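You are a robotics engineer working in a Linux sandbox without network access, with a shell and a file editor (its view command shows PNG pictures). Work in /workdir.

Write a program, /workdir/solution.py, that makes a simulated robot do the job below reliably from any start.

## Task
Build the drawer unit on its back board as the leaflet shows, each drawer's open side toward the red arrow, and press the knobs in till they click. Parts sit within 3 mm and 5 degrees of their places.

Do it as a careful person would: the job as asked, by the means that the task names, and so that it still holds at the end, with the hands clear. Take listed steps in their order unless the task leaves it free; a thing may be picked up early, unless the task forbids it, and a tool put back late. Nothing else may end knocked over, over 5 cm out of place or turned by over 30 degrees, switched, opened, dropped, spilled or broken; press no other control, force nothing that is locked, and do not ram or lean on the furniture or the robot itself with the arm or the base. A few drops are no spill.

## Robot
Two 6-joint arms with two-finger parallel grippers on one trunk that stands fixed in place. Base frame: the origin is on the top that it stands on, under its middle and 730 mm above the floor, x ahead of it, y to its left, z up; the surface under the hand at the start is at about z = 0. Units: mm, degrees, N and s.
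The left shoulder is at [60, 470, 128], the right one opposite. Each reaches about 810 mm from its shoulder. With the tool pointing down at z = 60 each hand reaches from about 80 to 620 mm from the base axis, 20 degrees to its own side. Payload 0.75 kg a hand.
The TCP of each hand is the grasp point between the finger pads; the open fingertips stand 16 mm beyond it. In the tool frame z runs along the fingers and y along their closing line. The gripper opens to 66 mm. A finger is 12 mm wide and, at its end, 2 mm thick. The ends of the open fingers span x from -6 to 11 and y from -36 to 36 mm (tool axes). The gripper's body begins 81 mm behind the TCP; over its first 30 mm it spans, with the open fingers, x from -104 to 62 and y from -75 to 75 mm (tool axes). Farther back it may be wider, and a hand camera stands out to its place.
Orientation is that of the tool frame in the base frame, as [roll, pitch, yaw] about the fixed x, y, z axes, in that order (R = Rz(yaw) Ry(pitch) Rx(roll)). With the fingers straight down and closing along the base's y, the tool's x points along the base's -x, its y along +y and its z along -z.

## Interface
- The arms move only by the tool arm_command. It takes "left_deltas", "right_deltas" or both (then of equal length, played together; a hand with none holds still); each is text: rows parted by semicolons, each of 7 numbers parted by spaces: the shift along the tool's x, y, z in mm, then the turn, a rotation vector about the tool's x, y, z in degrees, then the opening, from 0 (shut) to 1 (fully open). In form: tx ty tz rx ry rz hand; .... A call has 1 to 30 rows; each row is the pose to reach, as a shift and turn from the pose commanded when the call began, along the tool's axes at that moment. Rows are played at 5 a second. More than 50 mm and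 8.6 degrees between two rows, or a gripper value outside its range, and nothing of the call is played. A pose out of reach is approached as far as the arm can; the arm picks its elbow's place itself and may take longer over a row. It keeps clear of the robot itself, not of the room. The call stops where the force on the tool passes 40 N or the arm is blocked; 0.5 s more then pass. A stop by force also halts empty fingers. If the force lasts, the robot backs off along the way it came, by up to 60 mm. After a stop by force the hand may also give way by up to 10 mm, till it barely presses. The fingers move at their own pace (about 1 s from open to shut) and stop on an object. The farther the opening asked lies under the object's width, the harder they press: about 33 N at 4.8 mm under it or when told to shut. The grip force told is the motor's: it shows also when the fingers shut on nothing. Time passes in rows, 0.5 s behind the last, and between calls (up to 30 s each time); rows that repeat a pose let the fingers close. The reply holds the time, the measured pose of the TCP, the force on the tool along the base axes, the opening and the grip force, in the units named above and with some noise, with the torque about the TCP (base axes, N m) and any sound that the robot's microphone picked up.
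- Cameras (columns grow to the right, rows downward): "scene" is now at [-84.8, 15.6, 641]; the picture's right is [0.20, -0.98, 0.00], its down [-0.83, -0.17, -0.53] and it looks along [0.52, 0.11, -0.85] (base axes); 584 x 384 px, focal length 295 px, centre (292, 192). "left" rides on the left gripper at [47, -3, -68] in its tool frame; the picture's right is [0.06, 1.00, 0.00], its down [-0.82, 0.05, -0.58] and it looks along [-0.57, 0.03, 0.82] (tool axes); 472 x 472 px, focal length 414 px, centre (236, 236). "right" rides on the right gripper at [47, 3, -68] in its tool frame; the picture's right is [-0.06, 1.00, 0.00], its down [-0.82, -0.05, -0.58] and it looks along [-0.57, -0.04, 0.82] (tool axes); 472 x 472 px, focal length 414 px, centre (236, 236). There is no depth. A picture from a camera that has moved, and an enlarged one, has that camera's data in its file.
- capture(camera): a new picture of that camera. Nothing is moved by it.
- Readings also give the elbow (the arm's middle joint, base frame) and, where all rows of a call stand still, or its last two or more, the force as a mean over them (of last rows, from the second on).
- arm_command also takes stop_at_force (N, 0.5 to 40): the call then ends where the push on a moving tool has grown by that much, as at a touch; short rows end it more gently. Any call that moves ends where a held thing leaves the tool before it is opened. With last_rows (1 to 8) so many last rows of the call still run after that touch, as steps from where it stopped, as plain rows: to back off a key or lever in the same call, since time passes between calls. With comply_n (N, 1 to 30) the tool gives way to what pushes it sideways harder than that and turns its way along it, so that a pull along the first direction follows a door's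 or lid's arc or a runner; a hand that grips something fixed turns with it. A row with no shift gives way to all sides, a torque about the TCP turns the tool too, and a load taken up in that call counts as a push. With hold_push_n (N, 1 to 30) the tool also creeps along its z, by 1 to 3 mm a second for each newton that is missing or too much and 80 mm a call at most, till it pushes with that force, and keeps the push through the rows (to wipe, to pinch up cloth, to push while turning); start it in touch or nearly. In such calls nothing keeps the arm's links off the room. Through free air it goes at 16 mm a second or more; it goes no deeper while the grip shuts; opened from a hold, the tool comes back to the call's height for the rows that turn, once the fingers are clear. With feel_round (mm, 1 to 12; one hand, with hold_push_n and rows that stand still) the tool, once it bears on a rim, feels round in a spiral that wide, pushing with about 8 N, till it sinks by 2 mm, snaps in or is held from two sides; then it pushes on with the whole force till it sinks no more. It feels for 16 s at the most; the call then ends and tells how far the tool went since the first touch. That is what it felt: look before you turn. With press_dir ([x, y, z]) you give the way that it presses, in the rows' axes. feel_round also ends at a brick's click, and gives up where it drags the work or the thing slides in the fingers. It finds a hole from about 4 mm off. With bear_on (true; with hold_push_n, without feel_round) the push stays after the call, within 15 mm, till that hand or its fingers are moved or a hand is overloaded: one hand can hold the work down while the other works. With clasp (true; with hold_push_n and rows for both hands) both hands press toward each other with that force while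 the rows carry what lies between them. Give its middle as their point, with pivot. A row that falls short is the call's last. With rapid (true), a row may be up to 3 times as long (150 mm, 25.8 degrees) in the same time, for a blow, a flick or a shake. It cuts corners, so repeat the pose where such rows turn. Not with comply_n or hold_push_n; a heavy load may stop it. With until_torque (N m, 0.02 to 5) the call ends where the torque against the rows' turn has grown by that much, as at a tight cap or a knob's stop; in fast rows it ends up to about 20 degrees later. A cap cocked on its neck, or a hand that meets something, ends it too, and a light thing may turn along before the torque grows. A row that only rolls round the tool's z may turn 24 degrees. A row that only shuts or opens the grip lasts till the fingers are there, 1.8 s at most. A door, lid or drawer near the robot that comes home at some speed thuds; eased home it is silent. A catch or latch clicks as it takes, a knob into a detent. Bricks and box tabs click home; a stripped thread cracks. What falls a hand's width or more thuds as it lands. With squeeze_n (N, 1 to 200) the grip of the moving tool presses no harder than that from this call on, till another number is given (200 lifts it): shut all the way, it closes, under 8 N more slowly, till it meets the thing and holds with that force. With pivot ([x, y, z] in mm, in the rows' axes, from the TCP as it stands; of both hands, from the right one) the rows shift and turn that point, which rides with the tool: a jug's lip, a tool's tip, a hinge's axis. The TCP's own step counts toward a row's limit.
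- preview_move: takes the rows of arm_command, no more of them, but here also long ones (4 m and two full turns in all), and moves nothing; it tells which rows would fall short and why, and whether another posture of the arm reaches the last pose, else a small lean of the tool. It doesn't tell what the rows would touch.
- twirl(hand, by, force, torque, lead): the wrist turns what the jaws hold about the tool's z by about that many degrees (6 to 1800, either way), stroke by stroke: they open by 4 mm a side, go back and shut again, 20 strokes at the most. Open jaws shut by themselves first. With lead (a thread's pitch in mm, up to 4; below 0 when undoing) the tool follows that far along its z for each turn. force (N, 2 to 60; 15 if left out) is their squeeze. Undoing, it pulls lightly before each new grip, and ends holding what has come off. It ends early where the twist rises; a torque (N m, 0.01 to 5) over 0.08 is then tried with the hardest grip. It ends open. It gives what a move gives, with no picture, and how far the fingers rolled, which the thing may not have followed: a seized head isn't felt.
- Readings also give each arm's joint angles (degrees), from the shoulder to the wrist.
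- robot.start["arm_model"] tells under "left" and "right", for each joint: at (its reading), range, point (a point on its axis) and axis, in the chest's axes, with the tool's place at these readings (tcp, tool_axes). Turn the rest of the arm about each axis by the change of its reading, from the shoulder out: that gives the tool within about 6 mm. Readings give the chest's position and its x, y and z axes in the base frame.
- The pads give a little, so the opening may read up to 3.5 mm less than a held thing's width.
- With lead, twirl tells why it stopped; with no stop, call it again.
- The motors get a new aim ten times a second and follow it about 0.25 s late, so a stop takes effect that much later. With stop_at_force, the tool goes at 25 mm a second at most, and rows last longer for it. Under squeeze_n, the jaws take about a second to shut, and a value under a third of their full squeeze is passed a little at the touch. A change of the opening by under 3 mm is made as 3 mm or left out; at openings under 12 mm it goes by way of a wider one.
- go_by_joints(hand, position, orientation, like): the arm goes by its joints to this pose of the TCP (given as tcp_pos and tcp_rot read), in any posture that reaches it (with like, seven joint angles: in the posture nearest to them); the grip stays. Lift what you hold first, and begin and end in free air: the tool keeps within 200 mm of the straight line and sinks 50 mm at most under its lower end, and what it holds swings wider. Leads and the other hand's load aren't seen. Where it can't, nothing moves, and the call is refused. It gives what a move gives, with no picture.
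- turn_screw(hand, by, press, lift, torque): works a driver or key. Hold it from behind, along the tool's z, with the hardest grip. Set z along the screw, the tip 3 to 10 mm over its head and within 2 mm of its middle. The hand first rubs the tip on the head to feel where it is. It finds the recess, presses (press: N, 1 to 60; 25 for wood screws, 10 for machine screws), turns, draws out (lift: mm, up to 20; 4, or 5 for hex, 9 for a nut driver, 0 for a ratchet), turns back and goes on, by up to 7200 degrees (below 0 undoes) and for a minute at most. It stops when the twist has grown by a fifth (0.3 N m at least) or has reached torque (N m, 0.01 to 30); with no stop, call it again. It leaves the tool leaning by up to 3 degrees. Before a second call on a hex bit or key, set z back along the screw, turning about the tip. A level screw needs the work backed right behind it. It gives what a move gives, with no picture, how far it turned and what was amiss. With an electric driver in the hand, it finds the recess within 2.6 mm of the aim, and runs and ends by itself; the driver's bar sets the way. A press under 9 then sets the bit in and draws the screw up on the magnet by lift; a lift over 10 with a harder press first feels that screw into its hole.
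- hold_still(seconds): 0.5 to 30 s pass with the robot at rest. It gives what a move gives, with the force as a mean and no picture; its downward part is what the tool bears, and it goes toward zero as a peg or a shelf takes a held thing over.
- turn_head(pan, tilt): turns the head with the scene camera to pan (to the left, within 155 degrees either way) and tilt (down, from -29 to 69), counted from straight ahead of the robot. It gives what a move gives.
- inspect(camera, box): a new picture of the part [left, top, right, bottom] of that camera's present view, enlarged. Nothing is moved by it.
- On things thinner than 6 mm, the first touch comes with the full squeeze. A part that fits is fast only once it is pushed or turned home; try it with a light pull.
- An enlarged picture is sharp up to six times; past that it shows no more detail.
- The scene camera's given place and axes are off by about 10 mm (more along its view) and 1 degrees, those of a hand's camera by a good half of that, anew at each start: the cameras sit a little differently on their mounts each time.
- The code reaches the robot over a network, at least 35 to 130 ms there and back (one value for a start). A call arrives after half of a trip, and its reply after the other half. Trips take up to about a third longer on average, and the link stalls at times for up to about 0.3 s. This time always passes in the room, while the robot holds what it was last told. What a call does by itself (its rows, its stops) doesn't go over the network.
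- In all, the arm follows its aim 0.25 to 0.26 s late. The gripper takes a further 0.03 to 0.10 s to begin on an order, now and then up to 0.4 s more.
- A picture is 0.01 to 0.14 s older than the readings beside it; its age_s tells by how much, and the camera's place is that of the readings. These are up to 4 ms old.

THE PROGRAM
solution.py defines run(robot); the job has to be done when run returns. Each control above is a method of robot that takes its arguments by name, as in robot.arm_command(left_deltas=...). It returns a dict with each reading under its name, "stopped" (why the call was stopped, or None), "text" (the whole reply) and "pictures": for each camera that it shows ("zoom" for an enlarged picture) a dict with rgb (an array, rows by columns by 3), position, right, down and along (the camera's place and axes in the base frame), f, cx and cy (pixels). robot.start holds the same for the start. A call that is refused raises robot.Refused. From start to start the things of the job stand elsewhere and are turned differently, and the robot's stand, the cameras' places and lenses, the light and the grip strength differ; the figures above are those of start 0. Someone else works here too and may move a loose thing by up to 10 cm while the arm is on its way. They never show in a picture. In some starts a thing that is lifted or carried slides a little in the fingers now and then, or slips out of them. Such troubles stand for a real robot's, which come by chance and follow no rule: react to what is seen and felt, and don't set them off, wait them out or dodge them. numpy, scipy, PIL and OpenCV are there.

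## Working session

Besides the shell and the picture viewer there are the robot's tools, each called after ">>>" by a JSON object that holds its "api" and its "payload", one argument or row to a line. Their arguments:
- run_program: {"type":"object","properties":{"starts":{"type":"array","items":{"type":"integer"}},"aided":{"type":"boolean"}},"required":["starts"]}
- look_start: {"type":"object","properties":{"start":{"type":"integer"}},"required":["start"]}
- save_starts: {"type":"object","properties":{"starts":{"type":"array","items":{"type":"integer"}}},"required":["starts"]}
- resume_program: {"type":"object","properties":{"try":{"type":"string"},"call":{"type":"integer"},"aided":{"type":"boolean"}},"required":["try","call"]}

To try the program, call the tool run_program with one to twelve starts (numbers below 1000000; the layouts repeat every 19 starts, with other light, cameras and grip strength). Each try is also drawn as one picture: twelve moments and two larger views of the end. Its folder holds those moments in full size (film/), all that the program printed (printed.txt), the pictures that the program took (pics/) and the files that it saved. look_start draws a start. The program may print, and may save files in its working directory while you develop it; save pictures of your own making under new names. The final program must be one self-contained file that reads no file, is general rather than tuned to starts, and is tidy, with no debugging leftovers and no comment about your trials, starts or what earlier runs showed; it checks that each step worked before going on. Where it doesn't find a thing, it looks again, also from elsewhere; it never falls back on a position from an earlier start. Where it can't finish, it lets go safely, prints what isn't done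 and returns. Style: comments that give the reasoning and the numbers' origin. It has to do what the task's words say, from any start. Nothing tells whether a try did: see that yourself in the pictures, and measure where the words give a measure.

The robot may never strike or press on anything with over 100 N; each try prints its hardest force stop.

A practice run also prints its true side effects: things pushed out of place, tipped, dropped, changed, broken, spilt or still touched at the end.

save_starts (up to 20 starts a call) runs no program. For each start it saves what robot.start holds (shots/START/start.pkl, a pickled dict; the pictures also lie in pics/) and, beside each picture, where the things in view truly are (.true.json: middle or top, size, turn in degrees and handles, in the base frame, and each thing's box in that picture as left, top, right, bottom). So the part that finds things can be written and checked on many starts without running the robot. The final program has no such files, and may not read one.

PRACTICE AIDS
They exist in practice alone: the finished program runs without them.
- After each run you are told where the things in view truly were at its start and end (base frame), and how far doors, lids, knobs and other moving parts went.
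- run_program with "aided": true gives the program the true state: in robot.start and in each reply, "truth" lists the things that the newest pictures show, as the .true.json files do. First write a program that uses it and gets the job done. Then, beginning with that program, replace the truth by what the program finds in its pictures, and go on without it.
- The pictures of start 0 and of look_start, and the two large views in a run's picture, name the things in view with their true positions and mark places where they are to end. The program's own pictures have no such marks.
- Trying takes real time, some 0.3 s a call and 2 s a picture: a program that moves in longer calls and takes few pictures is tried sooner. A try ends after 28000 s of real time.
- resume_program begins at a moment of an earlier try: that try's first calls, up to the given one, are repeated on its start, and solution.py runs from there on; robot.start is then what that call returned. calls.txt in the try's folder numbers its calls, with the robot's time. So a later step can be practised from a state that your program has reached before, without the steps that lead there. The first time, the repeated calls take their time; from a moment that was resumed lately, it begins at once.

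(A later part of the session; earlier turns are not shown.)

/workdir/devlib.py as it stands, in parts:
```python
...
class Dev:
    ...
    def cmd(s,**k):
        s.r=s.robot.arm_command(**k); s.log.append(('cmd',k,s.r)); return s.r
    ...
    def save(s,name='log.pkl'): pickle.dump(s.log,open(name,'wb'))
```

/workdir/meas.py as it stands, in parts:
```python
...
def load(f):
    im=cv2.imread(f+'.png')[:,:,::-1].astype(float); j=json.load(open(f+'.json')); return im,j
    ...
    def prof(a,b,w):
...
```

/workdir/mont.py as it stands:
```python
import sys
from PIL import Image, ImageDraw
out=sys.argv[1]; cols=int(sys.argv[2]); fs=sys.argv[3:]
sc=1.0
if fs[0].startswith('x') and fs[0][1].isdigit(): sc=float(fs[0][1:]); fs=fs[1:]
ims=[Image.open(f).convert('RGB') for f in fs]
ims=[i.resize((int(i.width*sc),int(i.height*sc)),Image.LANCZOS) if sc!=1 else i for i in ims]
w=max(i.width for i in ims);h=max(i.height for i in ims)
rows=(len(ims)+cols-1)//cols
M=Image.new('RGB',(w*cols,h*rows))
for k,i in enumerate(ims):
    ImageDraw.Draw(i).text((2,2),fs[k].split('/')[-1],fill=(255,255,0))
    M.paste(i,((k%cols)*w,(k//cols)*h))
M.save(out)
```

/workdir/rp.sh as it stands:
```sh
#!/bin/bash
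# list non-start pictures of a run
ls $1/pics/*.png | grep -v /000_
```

```bash
cd /workdir; python3 mont.py tmp/b.png 9 x0.42 $(./rp.sh runs/006_start0 | head -35); python3 mont.py tmp/a.png 5 x0.8 $(./rp.sh runs/006_start0 | tail -10)
```

```text
(no output)
```

View /workdir/tmp/b.png

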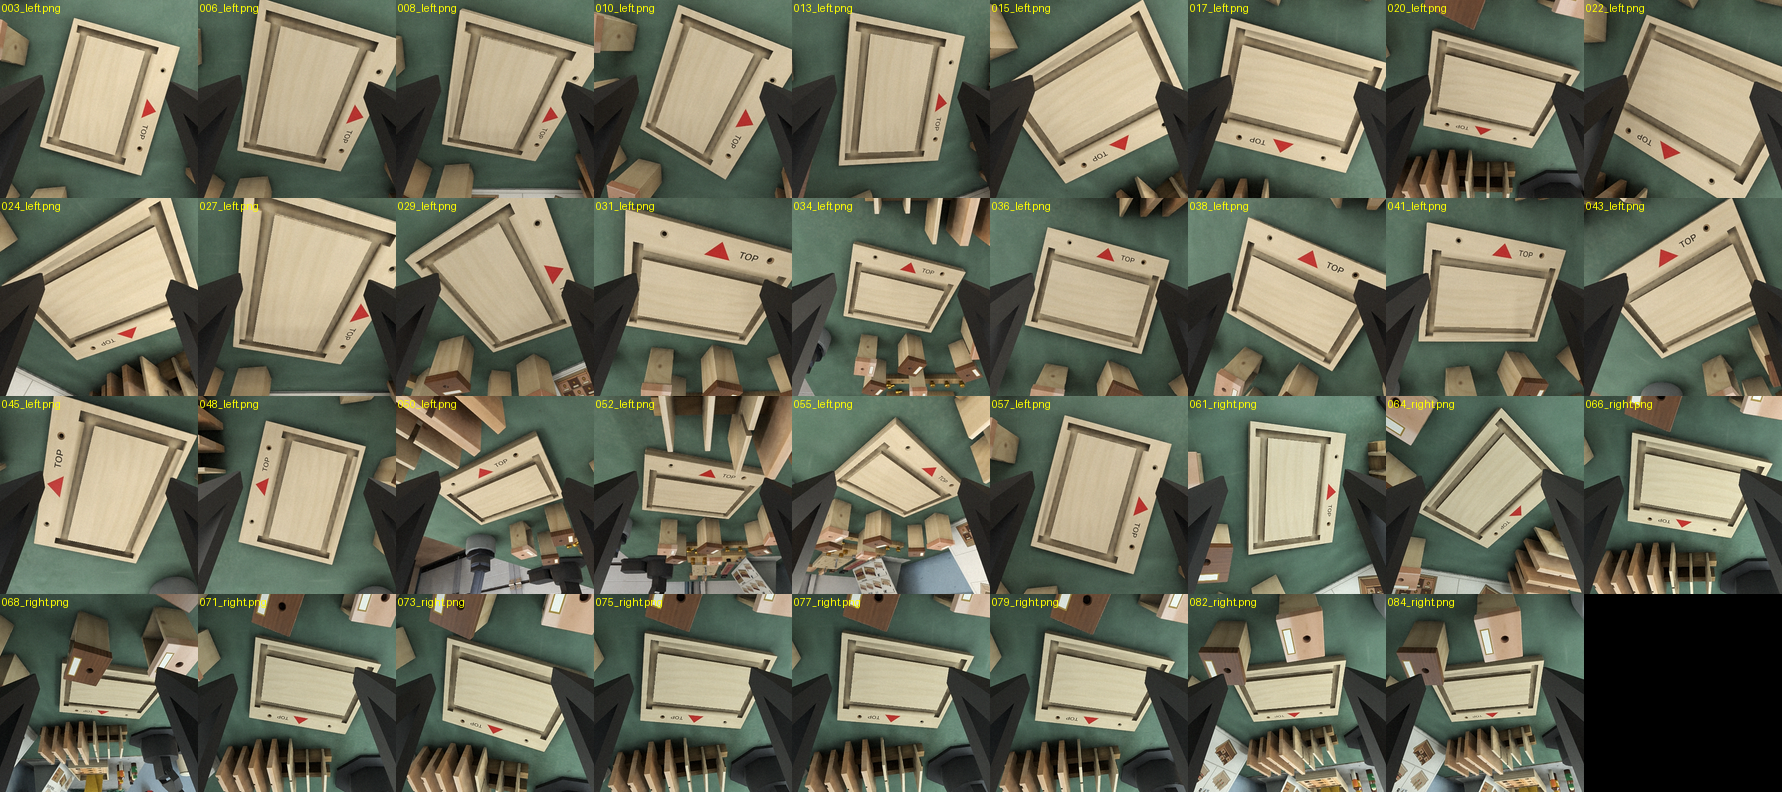

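View /workdir/tmp/a.png

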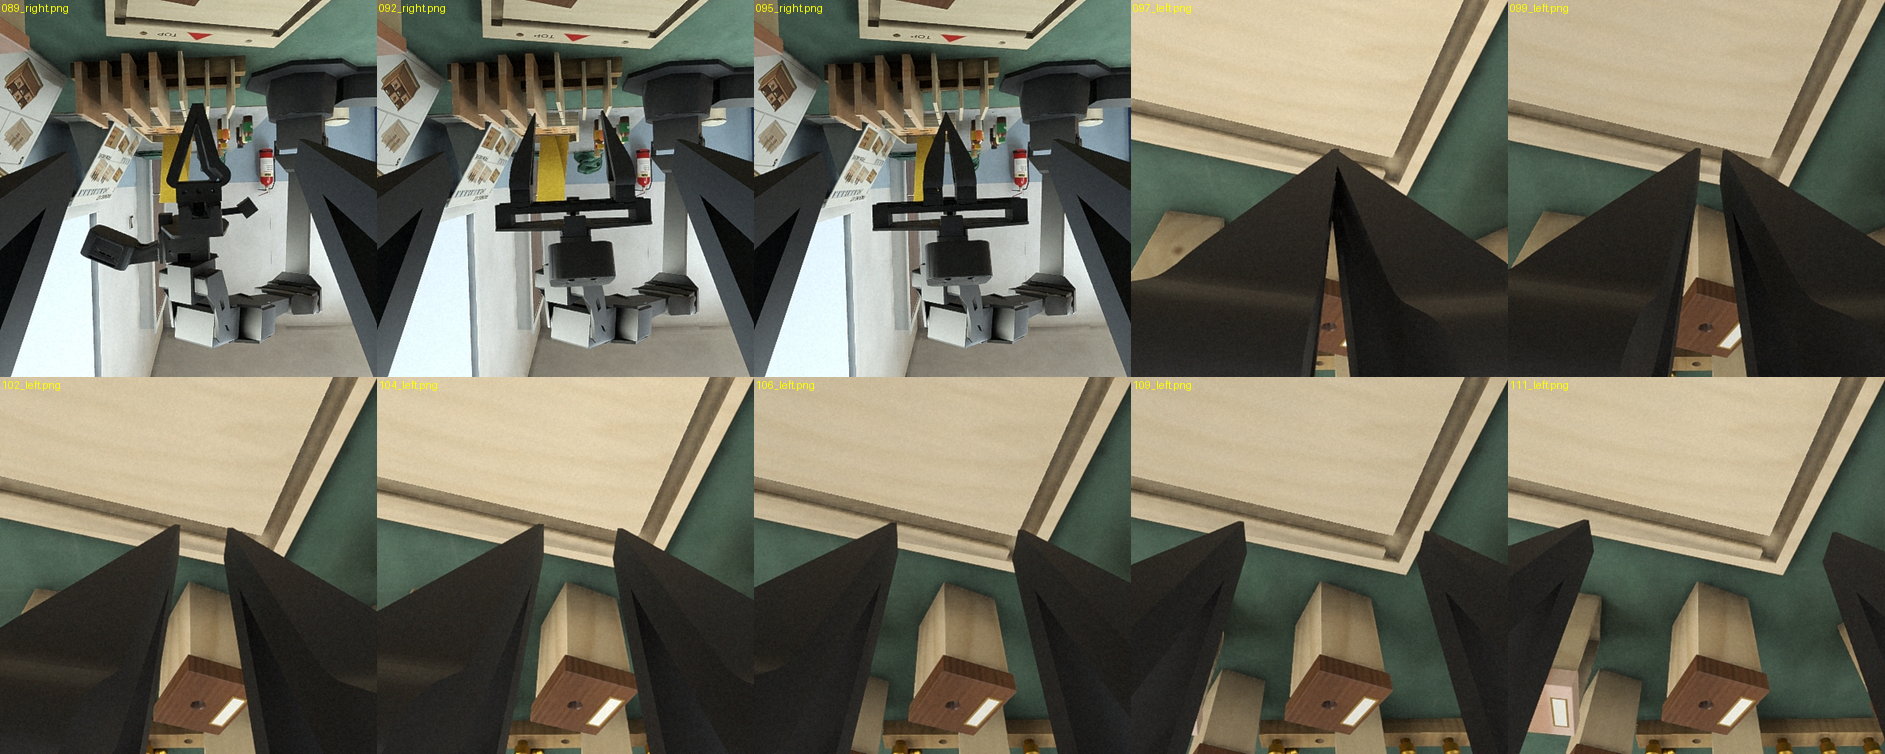

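```bash
mkdir -p /workdir/src && cd /workdir && cat > src/a_geom.py <<'E'
import numpy as np
import cv2
from scipy.spatial.transform import Rotation

# ---------------------------------------------------------------- poses
# A pose is a 4 x 4 matrix; lengths are in mm, angles in degrees.


def pose(position=(0, 0, 0), rotation=np.eye(3)):
    T = np.eye(4)
    T[:3, :3], T[:3, 3] = rotation, position
    return T


def shift(x=0.0, y=0.0, z=0.0):
    return pose((x, y, z))


def turn(x=0.0, y=0.0, z=0.0):
    """The pose of a rotation vector."""
    return pose(rotation=cv2.Rodrigues(np.radians([x, y, z]))[0])


def inv(T):
    return pose(-T[:3, :3].T @ T[:3, 3], T[:3, :3].T)


def apply(T, points):
    return np.asarray(points, float) @ T[:3, :3].T + T[:3, 3]


def to_step(T):
    """Shift and rotation vector of a pose, as six numbers."""
    return np.r_[T[:3, 3], Rotation.from_matrix(T[:3, :3]).as_rotvec(degrees=True)]


def from_step(step):
    return shift(*step[:3]) @ turn(*step[3:])


def unit(v):
    v = np.asarray(v, float)
    return v / np.maximum(np.linalg.norm(v, axis=-1, keepdims=True), 1e-12)


def wrap(angle):
    return (angle + 180.0) % 360.0 - 180.0


def heading(T):
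    return np.degrees(np.arctan2(T[1, 0], T[0, 0]))


def lean(T):
    """How far the z axis of a pose stands off the vertical."""
    return np.degrees(np.arccos(np.clip(T[2, 2], -1, 1)))


def flat(x, y, yaw, z=0.0):
    return shift(x, y, z) @ turn(z=yaw)


DOWN = turn(y=180)      # the tool pointing down, its camera looking along the base's x
E
cat > vis0.py <<'E'
exec(open('src/a_geom.py').read())
import pickle
class View:
    def __init__(s,p):
        s.rgb=np.ascontiguousarray(p['rgb']); s.img=s.rgb.astype(np.float32)
        R=np.c_[p['right'],p['down'],p['along']]; u,_,vt=np.linalg.svd(R)
        s.given=pose(p['position'],u@vt); s.T=s.given.copy(); s.f=p['f']; s.c=np.array([p['cx'],p['cy']]); s.h,s.w=s.rgb.shape[:2]
    def project(s,P,T=None):
        X=apply(inv(s.T if T is None else T),P); return X[...,:2]/X[...,2:]*s.f+s.c
# back board edges with free coordinates
names=['ox','oy0','oy1','gx0','gx1','gy0','gy1','iy0','iy1','cy0','cy1','ab','at','aw']
vals=dict(ox=115,oy0=-80,oy1=105,gx0=92.75,gx1=105.25,gy0=-71.25,gy1=71.25,iy0=-50.75,iy1=50.75,cy0=-63.25,cy1=63.25,ab=76.5,at=97.7,aw=17.4)
def segs(v):
    S=[]
    def add(a,b,n): S.append((np.r_[a,0.],np.r_[b,0.],np.r_[n,0.]))
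    for s in (1,-1):
        add([s*v['ox'],v['oy0']],[s*v['ox'],v['oy1']],[s,0])
        add([s*v['gx1'],v['gy0']],[s*v['gx1'],v['gy1']],[-s,0])
        add([s*v['gx0'],v['iy0']],[s*v['gx0'],v['iy1']],[s,0])
        add([s*v['gx0'],v['gy0']],[s*v['gx1'],v['gy0']],[0,1])
        add([s*v['gx0'],v['gy1']],[s*v['gx1'],v['gy1']],[0,-1])
        add([s*v['aw'],v['ab']],[0,v['at']],[0,0])
    add([-v['ox'],v['oy0']],[v['ox'],v['oy0']],[0,-1]); add([-v['ox'],v['oy1']],[v['ox'],v['oy1']],[0,1])
    for k,n in (('iy0',-1),('iy1',1),('cy0',1),('cy1',-1)): add([-v['gx0'],v[k]],[v['gx0'],v[k]],[0,n])
    add([-v['aw'],v['ab']],[v['aw'],v['ab']],[0,0])
    return S
def samples(v):
    P=[];D=[];N=[];I=[]
    for i,((a,b,n),(a0,b0,_)) in enumerate(zip(segs(v),segs(vals))):
        L=np.linalg.norm(b0-a0); t=np.arange(2.5,L-2,2.5)/L
        P.append(a+t[:,None]*(b-a)); D.append(np.tile(unit(b-a),(len(t),1))); N.append(np.tile(n,(len(t),1))); I.append(np.full(len(t),i))
    return map(np.concatenate,(P,D,N,I))
from scipy.ndimage import gaussian_filter1d
from scipy.optimize import least_squares
def search(V,u,n,rng):
    s=np.arange(-rng-2,rng+2.01,.5); q=u[:,None]+s[None,:,None]*n[:,None]-.5
    t=np.c_[-n[:,1],n[:,0]]; prof=0
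    for o in (-1.5,-.5,.5,1.5):
        qq=(q+o*t[:,None]).astype(np.float32); prof=prof+cv2.remap(V.img,qq[...,0],qq[...,1],cv2.INTER_CUBIC)/4
    g=np.linalg.norm(gaussian_filter1d(prof,1.4,axis=1,order=1),axis=2)*2
    gg=g*np.exp(-.5*(s/rng)**2); gg[:,:3]=0; gg[:,-3:]=0
    k=gg.argmax(1); r=np.arange(len(u)); a,b,c=g[r,k-1],g[r,k],g[r,np.minimum(k+1,len(s)-1)]
    d=s[k]+.5*np.clip(.5*(a-c)/np.minimum(a-2*b+c,-1e-6),-1,1)
    dark=prof[:,:,1].min(1)<45
    return d,(b>15)&(b>=a)&(b>=c)&~(dark&(abs(prof[r,prof[:,:,1].argmin(1),1]-prof[r,prof[:,:,1].argmin(1),0])<6))
def fitboard(V,B):
    P,D,N,I=samples(vals); Pw=apply(B,P); Dw=D@B[:3,:3].T; Nw=N@B[:3,:3].T
    # coarse by arrow
    im=V.img; red=((im[...,0]>2*im[...,1])&(im[...,0]>120)&(im[...,0]>2*im[...,2])).astype(np.uint8)
    n,l,st,ce=cv2.connectedComponentsWithStats(red); a=apply(B,[0,83.5,0]); u=V.project(a)
    k=[i for i in range(1,n) if st[i,4]>40]; i=min(k,key=lambda i:np.linalg.norm(ce[i]-u)); d=(ce[i]+.5-u)/V.f
    V.T=V.T@turn(np.degrees(d[1]),-np.degrees(d[0]),0)
    for rng in (16,12,8,5,3,2,2):
        u=V.project(Pw); t=unit(V.project(Pw+Dw)-u); n=np.c_[-t[:,1],t[:,0]]
        vis=(u>6).all(1)&(u<V.w-6).all(1)&(((V.T[:3,3]-Pw)*Nw).sum(1)<=0)
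        if rng>4: vis=(u>6).all(1)&(u<V.w-6).all(1)&(np.isin(I,[0,6,12,13,5,11,18])|(vis&(rng<9)))
        d,ok=search(V,u,n,rng); ok&=vis; tgt=u+d[:,None]*n
        f=lambda x:np.r_[((V.project(Pw[ok],V.T@from_step(x))-tgt[ok])*n[ok]).sum(1),x*.01]
        r=least_squares(f,np.zeros(6),loss='cauchy',f_scale=rng/6); V.T=V.T@from_step(r.x)
    res=r.fun[:-6]; good=abs(res)<1
    idx=np.where(ok)[0][good]
    return idx,tgt[idx],n[idx],res[good],vis.sum()
if __name__=='__main__':
    log=pickle.load(open('runs/006_start0/log.pkl','rb'))
    B=flat(241,149,-15,18)@shift(y=-12.5); out=[]
    for e in log:
        if e[0]=='pic' and e[2]=='cal':
            V=View(e[3]); idx,tg,n,res,nv=fitboard(V,B)
            print(e[1],len(idx),nv,res.std().round(2),to_step(inv(V.given)@V.T).round(1),e[4][e[1]+'_joint angles'])
            if len(idx)>.6*nv and res.std()<.3: out.append((e[1],V,idx,tg,n,e[4]))
    # bundle
    free=['oy0','oy1','gx0','gx1','gy0','gy1','iy0','iy1','cy0','cy1','ab','at','aw']
    def f(x):
        v=dict(vals); 
        for k,d in zip(free,x): v[k]=vals[k]+d
        P=apply(B,next(iter(samples(v)))); R=[]
        for j,(h,V,idx,tg,n,_) in enumerate(out):
            R.append(((V.project(P[idx],V.T@from_step(x[len(free)+6*j:][:6]))-tg)*n).sum(1))
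        return np.r_[np.concatenate(R),(x[6]+x[7])*100]
    r=least_squares(f,np.zeros(len(free)+6*len(out)),loss='soft_l1',f_scale=.2,max_nfev=8)
    print({k:round(vals[k]+d,2) for k,d in zip(free,r.x)},r.fun.std())
    pickle.dump([(h,V.given,V.T@from_step(r.x[len(free)+6*j:][:6]),rd) for j,(h,V,_,_,_,rd) in enumerate(out)],open('tmp/cal0.pkl','wb'))
E
python3 vis0.py | tr -d '[],'
```

```text
left 542 585 0.09 -2.2 -9.7  3.9 -1.1 -3.4  2.2 48.2 14.8 0.0 75.1 26.3 111.4 53.5
left 513 574 0.18 -3.7 -9.7  2.1 -0.8 -3.2  2.2 66.7 1.9 0.0 99.0 9.3 84.4 65.2
left 441 518 0.16 -4.  -9.7  1.1 -0.6 -3.3  2.1 76.4 -2.1 0.0 103.3 1.8 80.0 76.0
left 424 454 0.17 -1.1 -9.4  3.5 -1.2 -3.3  2.2 46.4 -14.1 0.0 114.3 28.6 79.4 44.7
left 479 502 0.15 -3.7 -9.7  2.6 -0.8 -3.4  2.2 66.9 26.1 0.0 62.1 10.7 117.1 65.7
left 355 485 0.12  -0.6 -11.1   1.8  -0.3  -3.4   2.2 57.3 4.0 0.0 96.4 19.8 77.4 98.0
left 350 497 0.11  2.1 -9.7  0.6  0.4 -3.1  2.4 57.6 -0.7 0.0 100.5 12.0 63.6 143.9
left 397 502 0.12  1.6 -9.3  0.4  0.7 -2.6  2.6 67.0 24.4 0.0 60.1 -0.3 94.4 157.3
left 399 519 0.16  3.8 -8.9 -0.9  0.6 -2.7  2.7 70.6 -17.5 0.0 127.8 -14.2 34.9 175.2
left 364 463 0.15  -0.1 -11.2   0.1   0.1  -3.3   2.2 72.6 8.9 0.0 93.0 0.2 76.8 117.8
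left 410 486 0.2 -3.7 -9.8  1.  -0.7 -3.3  2.2 73.5 0.6 0.0 107.7 -0.1 72.9 73.5
left 444 527 0.17 -4.1 -8.   3.7 -1.5 -2.8  2.5 67.4 -14.6 0.0 117.4 0.1 76.6 22.3
left 380 486 0.19 -2.8 -6.6  4.9 -1.4 -1.8  3.2 51.3 -14.7 0.0 117.8 0.2 76.4 -39.0
left 482 502 0.12 -2.4 -7.6  4.5 -1.4 -1.7  3.3 39.7 -24.3 0.0 105.4 0.3 99.9 -50.3
left 504 585 0.09 -2.4 -5.9  4.7 -1.5 -2.2  3.  67.9 17.7 0.0 65.2 -14.8 125.3 -27.5
left 392 493 0.18 -1.9 -7.5  5.6 -1.5 -1.9  3.2 43.9 14.2 0.0 79.4 3.8 112.6 -42.6
left 518 610 0.2 -3.5 -4.8  4.4 -1.5 -2.2  2.9 76.5 -10.3 0.0 107.6 -19.0 93.3 -14.8
left 368 501 0.16 -0.3 -5.1  4.3 -0.7 -1.5  3.4 53.2 -2.8 0.0 98.7 -9.8 84.6 -80.8
left 470 589 0.16  1.3 -5.1  2.8  0.2 -1.5  3.4 54.7 5.7 0.0 92.7 -8.4 76.3 -123.5
left 531 585 0.08  2.5 -3.9  2.4 -0.1 -1.5  3.4 71.9 -4.6 0.0 94.9 -28.6 81.4 -106.3
left 334 446 0.29   1.    5.9 -10.5   1.7  -2.4   2.8 16.8 4.4 0.0 88.6 14.3 93.6 -118.4
left 412 463 0.2 -1.9 -7.4  2.9 -0.4 -1.4  3.5 3.3 -35.1 0.0 131.1 20.3 83.3 -89.3
left 312 446 0.26 10.  -9.2 20.  -2.2 -4.4  1.6 75.3 -57.1 0.0 140.0 -6.1 78.0 16.4
left 511 585 0.09 -2.6 -9.6  4.2 -1.1 -3.3  2.2 48.7 15.3 0.0 75.1 26.4 111.2 53.4
right 478 502 0.15  1.2 -8.   1.1 -0.7  0.3 -0.5 68.6 23.0 0.0 62.5 25.9 78.4 71.1
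right 438 502 0.14  3.9 -8.4  0.7 -0.8 -0.1 -0.5 76.6 36.0 0.0 37.4 8.9 102.5 48.1
right 430 502 0.14  3.1 -3.7  1.   0.  -0.6 -0.9 68.5 39.2 0.0 32.4 0.0 109.2 -22.0
right 297 463 0.31   3.7   7.4 -16.6   1.9  -0.1  -0.8 54.9 -3.3 0.0 100.4 12.4 67.6 -38.1
right 423 502 0.12  3.  -3.4  1.1  0.  -0.6 -0.8 68.4 44.9 0.0 15.2 -1.6 121.9 -22.6
right 429 502 0.15  3.2 -3.8  0.2 -0.2 -0.6 -1.1 76.5 31.7 0.0 47.8 -10.8 101.2 -15.6
right 413 502 0.15  2.7 -3.6  1.4  0.1 -0.6 -0.7 63.6 47.8 0.0 14.5 6.6 119.9 -23.3
right 421 502 0.15  2.4 -3.5  1.5  0.1 -0.6 -0.7 63.3 48.0 0.0 14.0 7.2 120.2 -23.6
right 388 463 0.14  2.3 -3.4  1.4  0.1 -0.6 -0.7 62.3 48.6 0.0 13.7 7.2 120.1 -27.2
right 446 502 0.17  2.7 -5.9 -0.2 -0.4 -0.1 -1.1 76.7 -1.3 0.0 93.8 -1.3 73.9 7.0
right 430 502 0.18  2.5 -5.9 -0.1 -0.4 -0.1 -1.1 76.7 -1.3 0.0 93.9 -1.3 73.9 7.1
{'oy0': np.float64(-79.92) 'oy1': np.float64(104.94) 'gx0': np.float64(92.85) 'gx1': np.float64(105.25) 'gy0': np.float64(-71.41) 'gy1': np.float64(71.32) 'iy0': np.float64(-50.78) 'iy1': np.float64(50.78) 'cy0': np.float64(-63.46) 'cy1': np.float64(63.41) 'ab': np.float64(76.54) 'at': np.float64(97.7) 'aw': np.float64(17.27)} 0.13976452810534767
```

```bash
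cd /workdir && cat > cal0.py <<'E'
exec(open('src/a_geom.py').read())
import pickle
from scipy.optimize import least_squares
np.set_printoptions(suppress=True,linewidth=160,precision=2)
st=pickle.load(open('shots/0/start.pkl','rb'))
J=[0,1,3,4,5,6]
class Kin:
    def __init__(s,m):
        s.q0=np.array(m['at'])[J]; s.p=np.array(m['point'])[J]+[0,0,128]; s.a=unit(np.array(m['axis'])[J])
        R=np.array(m['tool_axes']).T; u,_,vt=np.linalg.svd(R); s.T0=pose(np.array(m['tcp'])+[0,0,128],u@vt)
    def fk(s,q,full=False):
        T=np.eye(4); P=[];A=[]
        for p,a,d in zip(s.p,s.a,q-s.q0):
            P.append(apply(T,p)); A.append(T[:3,:3]@a)
            T=T@shift(*p)@turn(*(a*d))@shift(*-p)
        return (T@s.T0,np.array(P),np.array(A)) if full else T@s.T0
    def grav(s,q):
        T,P,A=s.fk(q,True)
        ms=[(1,0.79,P[1]+(P[2]-P[1])*.7),(2,.32,P[2]+(P[3]-P[2])*.5),(3,.41,P[3]+(P[4]-P[3])*.5),(4,.115,P[4]+(P[5]-P[4])*.4),(5,.6,apply(T,[-10,0,-115]))]
        return np.array([sum(A[j]@np.cross(c-P[j],[0,0,-9.81*m]) for k,m,c in ms if k>=j) for j in range(6)])/1000
data=pickle.load(open('tmp/cal0.pkl','rb'))
for h in ('left','right'):
    K=Kin(st['arm_model'][h]); D=[d for d in data if d[0]==h and np.linalg.norm(to_step(inv(d[1])@d[2])[:3])<16]
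    Q=[np.array(d[3][h+'_joint angles'])[J] for d in D]
    G=np.array([K.grav(q) for q in Q])
    for q,d in list(zip(Q,D))[:3]:
        Tt=pose(d[3][h+'_tcp_pos'],Rotation.from_euler('xyz',d[3][h+'_tcp_rot'],degrees=True).as_matrix())
        print('fk check',to_step(inv(K.fk(q))@Tt),'mount',to_step(inv(Tt)@d[1]))
    def res(x,mode):
        R=[]
        for q,g,d in zip(Q,G,D):
            dq=x[:6]+(x[12:18]*g if mode>0 else 0)+(x[18:24]*np.tanh(g/.05) if mode>1 else 0)
            T=from_step(np.r_[x[24:26],0,0,0,x[26]])@K.fk(q+dq)@inv(K.fk(q))@d[1]@from_step(x[6:12])
            e=to_step(inv(T)@d[2]); R.append(e*[1,1,1,4,4,4])
        return np.r_[np.ravel(R),x[:24]*.05,x[24:]*1]
    for mode in (0,1,2):
        r=least_squares(res,np.zeros(27),args=(mode,),loss='soft_l1'); e=r.fun[:-27].reshape(-1,6)/[1,1,1,4,4,4]
        print(h,mode,'rms',e.std(0),'\n off',r.x[:6],'mount',r.x[6:12],'\n comp',r.x[12:18],'lash',r.x[18:24],r.x[24:])
    if h=='left': print(np.c_[e,G])
E
python3 cal0.py
```

```text
fk check [-0.   -0.31  0.05 -0.03 -0.    0.03] mount [ 48.6   -2.01 -68.69 -28.12 -26.44  83.7 ]
fk check [ 0.01  0.18 -0.03 -0.02  0.09 -0.01] mount [ 48.35  -2.07 -69.24 -28.17 -26.47  83.64]
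fk check [ 0.23  0.01 -0.12  0.03 -0.06  0.09] mount [ 48.31  -2.34 -69.17 -28.15 -26.43  83.66]
left 0 rms [0.6  2.62 2.85 0.32 0.2  0.15] 
 off [ 0.35  0.03 -0.01  0.02 -1.21  3.7 ] mount [ 3.22 -7.46  2.56 -0.42 -4.67  5.96] 
 comp [ 0.  0. -0.  0.  0.  0.] lash [ 0.  0.  0.  0. -0.  0.] [-0.14 -1.01  0.54]
left 1 rms [0.56 2.6  2.85 0.31 0.2  0.15] 
 off [ 0.34 -0.06 -1.05  0.02 -1.2   3.69] mount [ 3.22 -7.53  2.66 -0.41 -4.66  5.93] 
 comp [ 0.    0.01  0.31  0.23 -0.13 -4.16] lash [-0.  0. -0.  0. -0. -0.] [-0.14 -1.04  0.52]
left 2 rms [0.57 2.6  2.85 0.31 0.19 0.14] 
 off [ 0.35 -0.03 -0.55  0.02 -1.19  3.82] mount [ 3.34 -7.53  2.66 -0.41 -4.74  6.04] 
 comp [0.   0.02 0.32 0.39 0.08 0.13] lash [-0.   -0.03 -0.55 -0.02 -0.04 -0.24] [-0.14 -1.03  0.52]
[[  0.55   0.2    0.01   0.04  -0.13   0.03   0.     5.89   3.26  -0.19  -0.15  -0.  ]
 [ -0.55   0.32   0.26   0.03   0.08   0.07   0.     4.7    3.34  -0.03  -0.03  -0.  ]
 [ -0.55   0.39   0.06   0.04   0.1    0.04   0.     4.31   3.36   0.04   0.    -0.  ]
 [  0.42   0.11   0.18   0.07  -0.07  -0.09   0.     3.12   3.42  -0.21   0.03   0.02]
 [ -0.46   0.45  -0.03   0.05   0.02   0.11   0.     6.85   3.21  -0.04  -0.21  -0.02]
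 [  0.49  -0.49   0.09  -0.04  -0.09   0.1    0.     4.96   3.38  -0.12   0.01  -0.  ]
 [ -0.     0.02  -0.26  -0.01   0.03   0.05   0.     4.58   3.49  -0.07   0.11  -0.  ]
 [ -0.21  -0.14  -0.39   0.04   0.07   0.02   0.     6.86   3.36   0.03  -0.04   0.  ]
 [  0.69  -0.03  -0.18  -0.04  -0.11  -0.02   0.     2.82   3.48   0.09   0.25   0.02]
 [ -0.03  -0.8   -0.09  -0.12   0.02   0.06   0.     5.4    3.34   0.05  -0.02   0.  ]
 [ -0.27   0.06   0.03   0.03   0.13   0.09   0.     4.48   3.26   0.05   0.    -0.  ]
 [  0.44  -0.37   0.39  -0.06  -0.02  -0.07   0.     3.05   3.4    0.02   0.06   0.  ]
 [ -0.35  -0.58   0.23  -0.06   0.06  -0.03   0.     3.02   3.39  -0.04   0.05  -0.  ]
 [ -0.23  -1.26   0.13  -0.15   0.01  -0.05   0.     2.05   3.41  -0.05   0.03   0.  ]
 [ -0.15   0.05   0.02  -0.03  -0.03  -0.04   0.     6.08   3.18   0.1   -0.2   -0.  ]
 [  0.08  -0.28  -0.09  -0.06   0.01  -0.06   0.     5.79   3.22  -0.07  -0.2    0.02]
 [ -0.31  -0.11   0.51  -0.05   0.08   0.02   0.     3.45   3.36   0.16  -0.05  -0.02]
 [ -0.29  -0.01  -0.1   -0.01   0.06  -0.01   0.     4.29   3.41   0.04   0.    -0.  ]
 [ -0.45   0.19  -0.1   -0.03   0.15   0.07   0.     5.15   3.41   0.03   0.02   0.  ]
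 [  0.25   0.18  -0.27   0.05  -0.01  -0.07   0.     4.18   3.49   0.21   0.05   0.  ]
 [  2.11  12.52 -13.87   1.49  -0.86  -0.63   0.     4.95   3.33  -0.18  -0.09  -0.  ]
 [ -0.14   0.11   0.38  -0.03   0.    -0.01   0.     0.99   3.42  -0.24   0.     0.  ]
 [  0.21   0.24   0.3    0.03  -0.1    0.05   0.     5.93   3.26  -0.19  -0.15  -0.  ]]
fk check [ 0.29  0.02  0.32  0.02  0.07 -0.07] mount [ 47.39   3.39 -69.56 -26.96 -28.5   90.28]
fk check [ 0.11  0.11 -0.03  0.07 -0.06  0.05] mount [ 46.77   2.58 -69.47 -26.94 -28.51  90.22]
fk check [-0.26  0.38 -0.65  0.09 -0.1  -0.05] mount [ 47.12   2.05 -69.4  -26.91 -28.58  90.31]
right 0 rms [0.14 0.25 0.16 0.03 0.03 0.04] 
 off [ 0.51  0.06  0.41 -0.85 -0.89  0.1 ] mount [ 1.07 -4.51 -2.69  0.13  0.1  -0.37] 
 comp [-0.  0. -0.  0. -0. -0.] lash [ 0. -0.  0. -0.  0. -0.] [-0.01  0.01 -0.11]
right 1 rms [0.14 0.23 0.14 0.03 0.02 0.03] 
 off [ 0.52  0.12  0.19 -0.84 -0.89  0.  ] mount [ 1.14 -4.44 -2.97  0.13  0.02 -0.27] 
 comp [-0.   -0.    0.06  0.11 -0.39 -2.77] lash [-0. -0. -0. -0.  0. -0.] [-0.   -0.07 -0.1 ]
right 2 rms [0.16 0.24 0.12 0.02 0.02 0.02] 
 off [ 0.52  0.05  0.02 -0.81 -0.6   0.23] mount [ 0.86 -4.4  -2.97  0.11  0.12 -0.46] 
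 comp [ 0.    0.    0.1  -0.01  0.48  0.1 ] lash [-0.    0.05  0.02  0.02 -0.44 -0.2 ] [-0.   -0.07 -0.1 ]
```

```bash
cd /workdir && cat > srv0.py <<'E'
src=open('cal0.py').read().split("data=pickle")[0]; exec(src)
def jac(K,q):
    T,P,A=K.fk(q,True); return T,np.r_[np.cross(A,T[:3,3]-P).T*np.pi/180,A.T]
def err(T,G): return np.r_[G[:3,3]-T[:3,3],Rotation.from_matrix(G[:3,:3]@T[:3,:3].T).as_rotvec(degrees=True)]
def ik(K,G,q):
    for _ in range(20):
        T,Jm=jac(K,q); d=np.linalg.solve(Jm,err(T,G)); q=q+d*min(1,20/abs(d).max())
    return q
def meas(K,r,h):
    q=np.array(r[h+'_joint angles'])[J]; G=pose(r[h+'_tcp_pos'],Rotation.from_euler('xyz',r[h+'_tcp_rot'],degrees=True).as_matrix())
    T,Jm=jac(K,q); d=np.linalg.lstsq(np.r_[Jm,np.eye(6)],np.r_[err(T,G),np.zeros(6)],rcond=None)[0]
    q=q+d; T,P,A=K.fk(q,True)
    tau=np.array([A[j]@(np.cross(T[:3,3]-P[j],r[h+'_contact_force'])/1000+r[h+'_torque']) for j in range(6)])
    return q,tau,G
if __name__=='__main__':
    h='left';K=Kin(st['arm_model'][h]); S=[]
    for run in ('005','006'):
        log=pickle.load(open(f'runs/{run}_start0/log.pkl','rb')); X=np.eye(4)
        for e in log:
            if e[0]=='cmd' and h+'_deltas' in e[1]:
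                X=X@from_step(np.array(e[1][h+'_deltas'].split(';')[-1].split(),float)[:6]); q,tau,G=meas(K,e[2],h); S.append((X,q,tau,K.grav(q)))
                if 'reach' in e[2]['text'] or e[2]['stopped']: print(run,e[2]['text'][:200])
    q0,_,G0=meas(K,st,h)
    def res(x,full=False):
        C0=G0@from_step(x[:6]); R=[]
        for X,q,tau,g in S:
            T,Jm=jac(K,q); d=ik(K,C0@X,q)-q if full else np.linalg.solve(Jm,err(T,C0@X))
            R.append(np.r_[d-x[6:12]*tau-x[12:18]*g,d,tau] if full else d-x[6:12]*tau-x[12:18]*g)
        return np.array(R) if full else np.r_[np.ravel(R),x*1e-3]
    r=least_squares(res,np.zeros(18),loss='soft_l1',f_scale=.2); E=res(r.x,True)
    print('C0',r.x[:6],(G0@from_step(r.x[:6])).round(4),'deg/Nm',r.x[6:12],'sag',r.x[12:18],'rms',E[:,:6].std(0))
    print(E[106:132])
    import pickle; pickle.dump((E,S),open('tmp/srv.pkl','wb'))
E
python3 srv0.py; python3 -c "import matplotlib" 
```

```text
006 t: 7.5
left_tcp_pos: [133.5, 139.4, 172.3]
left_tcp_rot: [179.3, -1.9, 179.9]
left_contact_force: [4.4, -12.1, 2.8]
left_torque: [0.24, 0.14, 0.01]
left_grip_width: 66.0
left_finger_force: 0.1
left_jo
006 t: 19.7
left_tcp_pos: [207.4, 136.9, 166.8]
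left_tcp_rot: [-161.3, -31.7, -89.7]
left_contact_force: [3.8, -8.2, 1.6]
left_torque: [0.17, 0.15, 0.07]
left_grip_width: 66.0
left_finger_force: 0.0
left_
006 t: 32.8
left_tcp_pos: [230.7, 161.0, 261.9]
left_tcp_rot: [178.9, -31.3, 90.5]
left_contact_force: [-5.4, 13.5, -7.2]
left_torque: [-0.3, -0.08, -0.11]
left_grip_width: 66.0
left_finger_force: 0.1
lef
006 t: 36.6
left_tcp_pos: [185.5, 225.2, 210.3]
left_tcp_rot: [164.0, -14.9, 90.1]
left_contact_force: [3.1, -11.0, 3.3]
left_torque: [0.2, 0.13, 0.1]
left_grip_width: 66.0
left_finger_force: 0.0
left_joi
006 t: 49.4
left_tcp_pos: [116.6, 336.3, 190.8]
left_tcp_rot: [179.5, 20.1, 120.8]
left_contact_force: [3.8, -3.1, 3.2]
left_torque: [-0.25, 0.02, -0.06]
left_grip_width: 66.0
left_finger_force: 0.0
left_
C0 [ 16.41   9.84 183.18 -23.77  19.51  -0.85] [[ -0.94   0.06  -0.33 358.09]
 [ -0.09   0.91   0.4  273.62]
 [  0.33   0.4   -0.85  32.24]
 [  0.     0.     0.     1.  ]] deg/Nm [-0.24  0.08 -0.03 -0.02 -0.1  -5.04] sag [ -0.     3.49   3.53 111.73  31.42 744.35] rms [ 8.97  6.48  3.71  4.76  2.61 12.17]
[[  1.43   7.37  -7.9   21.7    4.     1.78   1.2   27.94   3.52   0.7   -0.84   1.75   0.93   0.43   3.33  -0.63   1.83   0.01]
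 [ -1.71   9.73  -9.91  11.65   2.5   -2.98  -1.56  26.1    1.98   7.85   1.85  -3.84  -0.64   0.04  -3.66   0.08  -2.28   0.  ]
 [  7.91   4.82  -8.84   1.08  -0.54   5.19   8.05  19.84   3.14   5.55  -0.24   4.55  -0.58  -0.12  -3.84  -0.17  -2.28   0.02]
 [ 13.96   4.22  -5.01  18.9   -6.89  -0.89  14.1   15.1    7.16  -4.88  -5.82  13.14  -0.56  -0.18  -3.04   0.51  -2.07  -0.  ]
 [  7.55  -5.13  -2.36   7.87   2.3   18.63   7.5   18.84   8.87   3.52  -4.43   5.6    0.21   1.22   3.92  -0.24   2.1   -0.07]
 [  9.72  -0.39  -4.48  11.7   -4.9    9.48   9.84  16.9    7.58  -2.19  -4.45   8.77  -0.49   0.12  -3.68   0.35  -2.41  -0.04]
 [ 10.41   1.13  -5.39   3.09  -6.26  11.2   10.55  17.07   7.04  -4.87  -2.69  10.86  -0.61  -0.25  -3.9    0.19  -2.34   0.03]
 [  7.37  -5.48  -2.64  -1.67  -1.73   5.14   7.33  18.56   9.11   1.15  -3.44   5.76   0.17   1.74   4.82   0.18   3.23  -0.03]
 [ 13.03   7.61  -6.58 -14.39  -6.99   4.12  13.06  17.47   5.79  -4.63   1.04  15.58  -0.13  -0.02  -2.81  -0.12  -1.39   0.08]
 [  8.55   0.34  -5.08  -2.16  -2.47   5.11   8.57  19.25   6.58   3.34  -3.18   5.75  -0.08   1.1    4.08   0.05   2.1    0.02]
 [  9.53   2.42  -5.39  -1.65  -3.23   6.98   9.52  18.03   6.22   4.46  -2.88   5.96   0.02  -0.26  -3.74  -0.06  -2.13   0.02]
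 [ 11.87   6.47  -5.24   0.26  -3.95   9.2   11.83  17.11   6.85   2.67  -1.85   9.43   0.17   0.26  -3.13   0.05  -2.5   -0.  ]
 [ 13.81   5.16  -3.49   1.13  -2.88  14.25  13.73  15.7    8.43  -3.    -1.41  14.1    0.33   0.26   1.81   0.16   1.33   0.  ]
 [ 20.52   4.55  -3.93   0.17   0.61  18.87  20.46  11.82   8.09  -5.06   1.56  19.51   0.24   1.47   1.27   0.33  -0.73   0.02]
 [  7.87  -1.42  -3.69  -5.5    5.88   9.31   8.    19.81   7.48   5.17  -0.68   8.79  -0.53   0.27   3.1    0.26   1.57  -0.05]
 [ 11.19  -7.18   0.62   5.62   1.94  -1.92  11.2   13.04  12.08  -2.57  -4.18  12.76  -0.08   0.67  -3.25   0.02  -2.26   0.08]
 [ 14.3    8.29  -8.7  -14.07   3.7   21.55  14.18  20.35   3.25   4.24   2.44   9.87   0.52   0.28  -3.19  -0.3   -1.88   0.01]
 [ 16.32   1.33  -3.93  -9.54   1.49  15.98  16.41  16.33   8.01  -5.54   1.37  15.19  -0.37   0.66   3.55   0.1    2.29   0.01]
 [ 14.62  -1.7   -2.65 -10.8   -0.94  14.44  14.76  16.35   9.27  -7.4   -0.63  14.33  -0.56   1.24   4.18   0.13   2.44   0.06]
 [ 14.47   4.54  -7.47 -24.33   2.3    9.82  14.34  19.15   4.91  -0.79   4.22  10.39   0.54   0.59  -2.03  -0.2   -2.02  -0.02]
 [ 19.58 -15.18   2.92   3.8   -2.56  20.12  19.37   2.09  14.58 -16.65  -5.52  19.15   0.86   0.55   3.67  -0.22   2.01   0.04]
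 [ 40.88  -5.89  -4.16   5.79  -0.29  40.85  40.94  -2.45   8.   -21.16   0.01  41.07  -0.24  -0.22  -2.87   0.55  -1.92  -0.04]
 [ 44.83  37.96 -18.86  -7.36  -4.22  55.08  44.89  35.58  -5.98   0.7    3.16  54.79  -0.27  -0.45  -1.99  -0.53  -1.18  -0.  ]
 [ 13.53 -14.82  10.66  18.6  -13.4   21.68  13.17   5.9   22.07  -2.53 -18.36  21.49   1.48   0.27   3.36  -0.35   1.9    0.01]
 [ 65.96 -13.91   1.15  -6.18  15.63  75.33  65.94  -8.53  13.23  -6.11  17.1   75.67   0.06   0.01  -2.73   0.15  -1.11   0.  ]
 [ 14.12  -3.98   0.31 -11.42  -4.04  28.37  14.16  14.77  12.11  -5.64  -3.39  28.1   -0.15   0.86   3.6   -0.04   2.31  -0.  ]]Traceback (most recent call last):
  File "<string>", line 1, in <module>
    import matplotlib
ModuleNotFoundError: No module named 'matplotlib'
```

```bash
cd /workdir && cat > srv1.py <<'E'
exec(open('srv0.py').read().split("if __name__")[0])
h='left';K=Kin(st['arm_model'][h])
log=pickle.load(open(f'runs/006_start0/log.pkl','rb')); q0,_,G0=meas(K,st,h); C=G0.copy(); C[:3,:3]=DOWN[:3,:3]; prev=G0
for e in log:
    if e[0]=='cmd' and h+'_deltas' in e[1]:
        d=from_step(np.array(e[1][h+'_deltas'].split(';')[-1].split(),float)[:6]); q,tau,G=meas(K,e[2],h)
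        C=C@d
        extra=[l for l in e[2]['text'].split('\n') if not l.startswith(('left_','right_','t:','chest','head')) and 'allow' not in l]
        print(err(G,C).round(1),err(G,prev@d).round(1),len(e[1][h+'_deltas'].split(';')),extra); prev=G
E
python3 srv1.py | cut -c1-330 | head -16
```

```text
[-1.7 -3.6 -1.4 -0.2  0.3 -0.3] [-1.5 -3.8 -1.1  0.2  0.8 -0.3] 7 []
[-2.4 -0.5  5.1 -1.3 -0.3 -0.1] [-0.4  3.   6.1 -1.1 -0.6  0.2] 5 []
[-47.4   1.3   4.8  -2.  -12.2   0.1] [-45.1   1.8   0.2  -0.7 -11.9   0.1] 5 ["left hand out of reach, approached as far as the arm can: row 2 (row 2: the arm would meet the robot's body; short by 20.0 mm and 5.0 degrees)"]
[-55.3   1.9  11.8  -1.9 -12.2   0. ] [-0.5 -0.8 -1.9  0.1 -0.  -0.1] 6 []
[-54.4  -0.6   9.6  -1.  -12.1   0.3] [-0.1 -2.3 -5.6  0.9  0.1  0.2] 8 []
[-51.1   2.   23.4  -2.2 -12.5   0.5] [ 1.   2.7  8.3 -1.2 -0.4  0.4] 9 []
[-54.1   2.6  30.1  -2.1 -12.7   0.4] [-0.3 -0.2 -0.8  0.1 -0.2 -0.1] 8 []
[-54.8   0.4  24.1  -1.2 -12.1   0.2] [ 0.4 -2.5 -9.   0.8  0.6 -0.3] 5 []
[-51.8   6.4  16.1  -3.6 -13.2   0.4] [-5.3  7.1  3.5 -2.3 -1.1  0.4] 7 ['left hand out of reach, approached as far as the arm can: row 5 (row 5: joint 6 at its end (1 is at the shoulder); short by 6.0 mm and 2.0 degrees)']
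[-44.7   1.7   8.4  -2.3 -13.    0.3] [ 2.  -3.3 -5.9  1.2  0.2 -0.2] 10 []
[-41.4   3.6   7.1  -3.5 -13.2   0.2] [-0.5  2.8  5.8 -1.2 -0.2  0. ] 8 []
[-49.2   6.4   0.2  -3.  -13.1   0.2] [-0.9  1.  -3.1  0.6  0.1  0. ] 8 []
[-47.2   2.1  11.8  -2.4 -12.9   0.6] [ 3.  -4.8 -2.2  0.6  0.2  0.3] 8 []
[-74.5   9.7  11.2  -2.8 -13.8   0.6] [-1.7  3.1  6.  -0.4 -0.9 -0. ] 6 []
[-67.8  -0.2  13.9  -0.1 -12.8   1. ] [ 1.8 -9.3 -6.8  2.7  0.9  0.1] 7 ['left hand out of reach, approached as far as the arm can: row 5 (row 5: joint 5 at its end (1 is at the shoulder); short by 11.0 mm and 2.0 degrees)']
[-63.7   1.1  36.7  -1.3 -14.    0.6] [-3.8  0.3  7.7 -1.2 -1.2 -0.2] 6 []
```

```bash
cd /workdir && cat > exp.py <<'E'
def run(robot):
    D=Dev(robot); rng=np.random.default_rng(1)
    C={h:pose(D.r[h+'_tcp_pos'],DOWN[:3,:3]) for h in ('left','right')}
    def play(paths):
        k={h+'_deltas':';'.join(' '.join('%.3f'%v for v in list(to_step(inv(C[h])@T))+[1]) for T in P) for h,P in paths.items()}
        D.cmd(**k)
        for h,P in paths.items(): C[h]=P[-1]
    def line(h,G,n):
        d=to_step(inv(C[h])@G); return [C[h]@from_step(d*(i+1)/n) for i in range(n)]
    for i in range(30):
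        G={}
        for h,s in (('left',1),('right',-1)):
            while 1:
                r=rng.uniform(250,540); a=rng.uniform(0,65); p=np.array([60+r*np.cos(np.radians(a)),s*(470-r*np.sin(np.radians(a))),rng.uniform(130,190)])
                if p[0]<400 and s*p[1]>130: break
            G[h]=flat(p[0],p[1],rng.uniform(-70,70)-s*a,p[2])@DOWN@turn(rng.uniform(-10,10),rng.uniform(-10,10),0)
        n=int(max(max(np.linalg.norm(to_step(inv(C[h])@G[h])[:3])/40,np.linalg.norm(to_step(inv(C[h])@G[h])[3:])/8) for h in G))+2
        play({h:line(h,G[h],n) for h in G})
        play({h:[C[h]]*3 for h in G})
        play({h:[C[h]]*28 for h in G})
    D.save()
E
cat devlib.py src/a_geom.py exp.py > solution.py
```

```text
(no output)
```

>>> {"api": "run_program", "payload": {
  "starts": [1]
}}

```text
start 1: the program ran to its end; ended at 302 s after 90 calls; force stops 0; side effects: none; picture: runs/007_start1/film.png
truly, at the start (base frame, mm): grooved back board middle [235.0, 129.0, 9.0], turned -173.0 degrees; short divider middle [207.0, 385.0, 46.0], turned -90.0 degrees; short divider middle [248.0, 385.0, 46.0], turned -90.0 degrees; long divider middle [289.0, 385.0, 46.0], turned -90.0 degrees; cross board middle [330.0, 385.0, 50.0], turned -90.0 degrees; cross board middle [371.0, 385.0, 50.0], turned -90.0 degrees; side board middle [412.0, 385.0, 50.0], turned -90.0 degrees; side board middle [453.0, 385.0, 50.0], turned -90.0 degrees; pale drawer middle [212.0, -47.0, 44.0], turned -94.0 degrees; dark drawer middle [135.0, -109.0, 44.0], turned -101.0 degrees; pale drawer middle [262.0, -151.0, 44.0], turned -121.0 degrees; dark drawer middle [300.0, -35.0, 44.0], turned -55.0 degrees; pale drawer middle [435.0, 23.0, 44.0], turned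 -76.0 degrees; dark drawer middle [463.0, -159.0, 44.0], turned -96.0 degrees; brass knob middle [169.0, -244.0, 9.0], turned -54.0 degrees; brass knob middle [165.0, -281.0, 9.0], turned 92.0 degrees
truly, at the end (base frame, mm): grooved back board middle [235.0, 129.0, 9.0], turned -173.0 degrees; short divider middle [207.0, 385.0, 46.0], turned -90.0 degrees; short divider middle [248.0, 385.0, 46.0], turned -90.0 degrees; long divider middle [289.0, 385.0, 46.0], turned -90.0 degrees; cross board middle [330.0, 385.0, 50.0], turned -90.0 degrees; cross board middle [371.0, 385.0, 50.0], turned -90.0 degrees; side board middle [412.0, 385.0, 50.0], turned -90.0 degrees; side board middle [453.0, 385.0, 50.0], turned -90.0 degrees; pale drawer middle [212.0, -47.0, 44.0], turned -94.0 degrees; dark drawer middle [135.0, -109.0, 44.0], turned -101.0 degrees; pale drawer middle [262.0, -151.0, 44.0], turned -121.0 degrees; dark drawer middle [300.0, -35.0, 44.0], turned -55.0 degrees; pale drawer middle [435.0, 23.0, 44.0], turned -76.0 degrees; dark drawer middle [463.0, -159.0, 44.0], turned -96.0 degrees; brass knob middle [169.0, -244.0, 9.0], turned -54.0 degrees; brass knob middle [165.0, -281.0, 9.0], turned 92.0 degrees
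```

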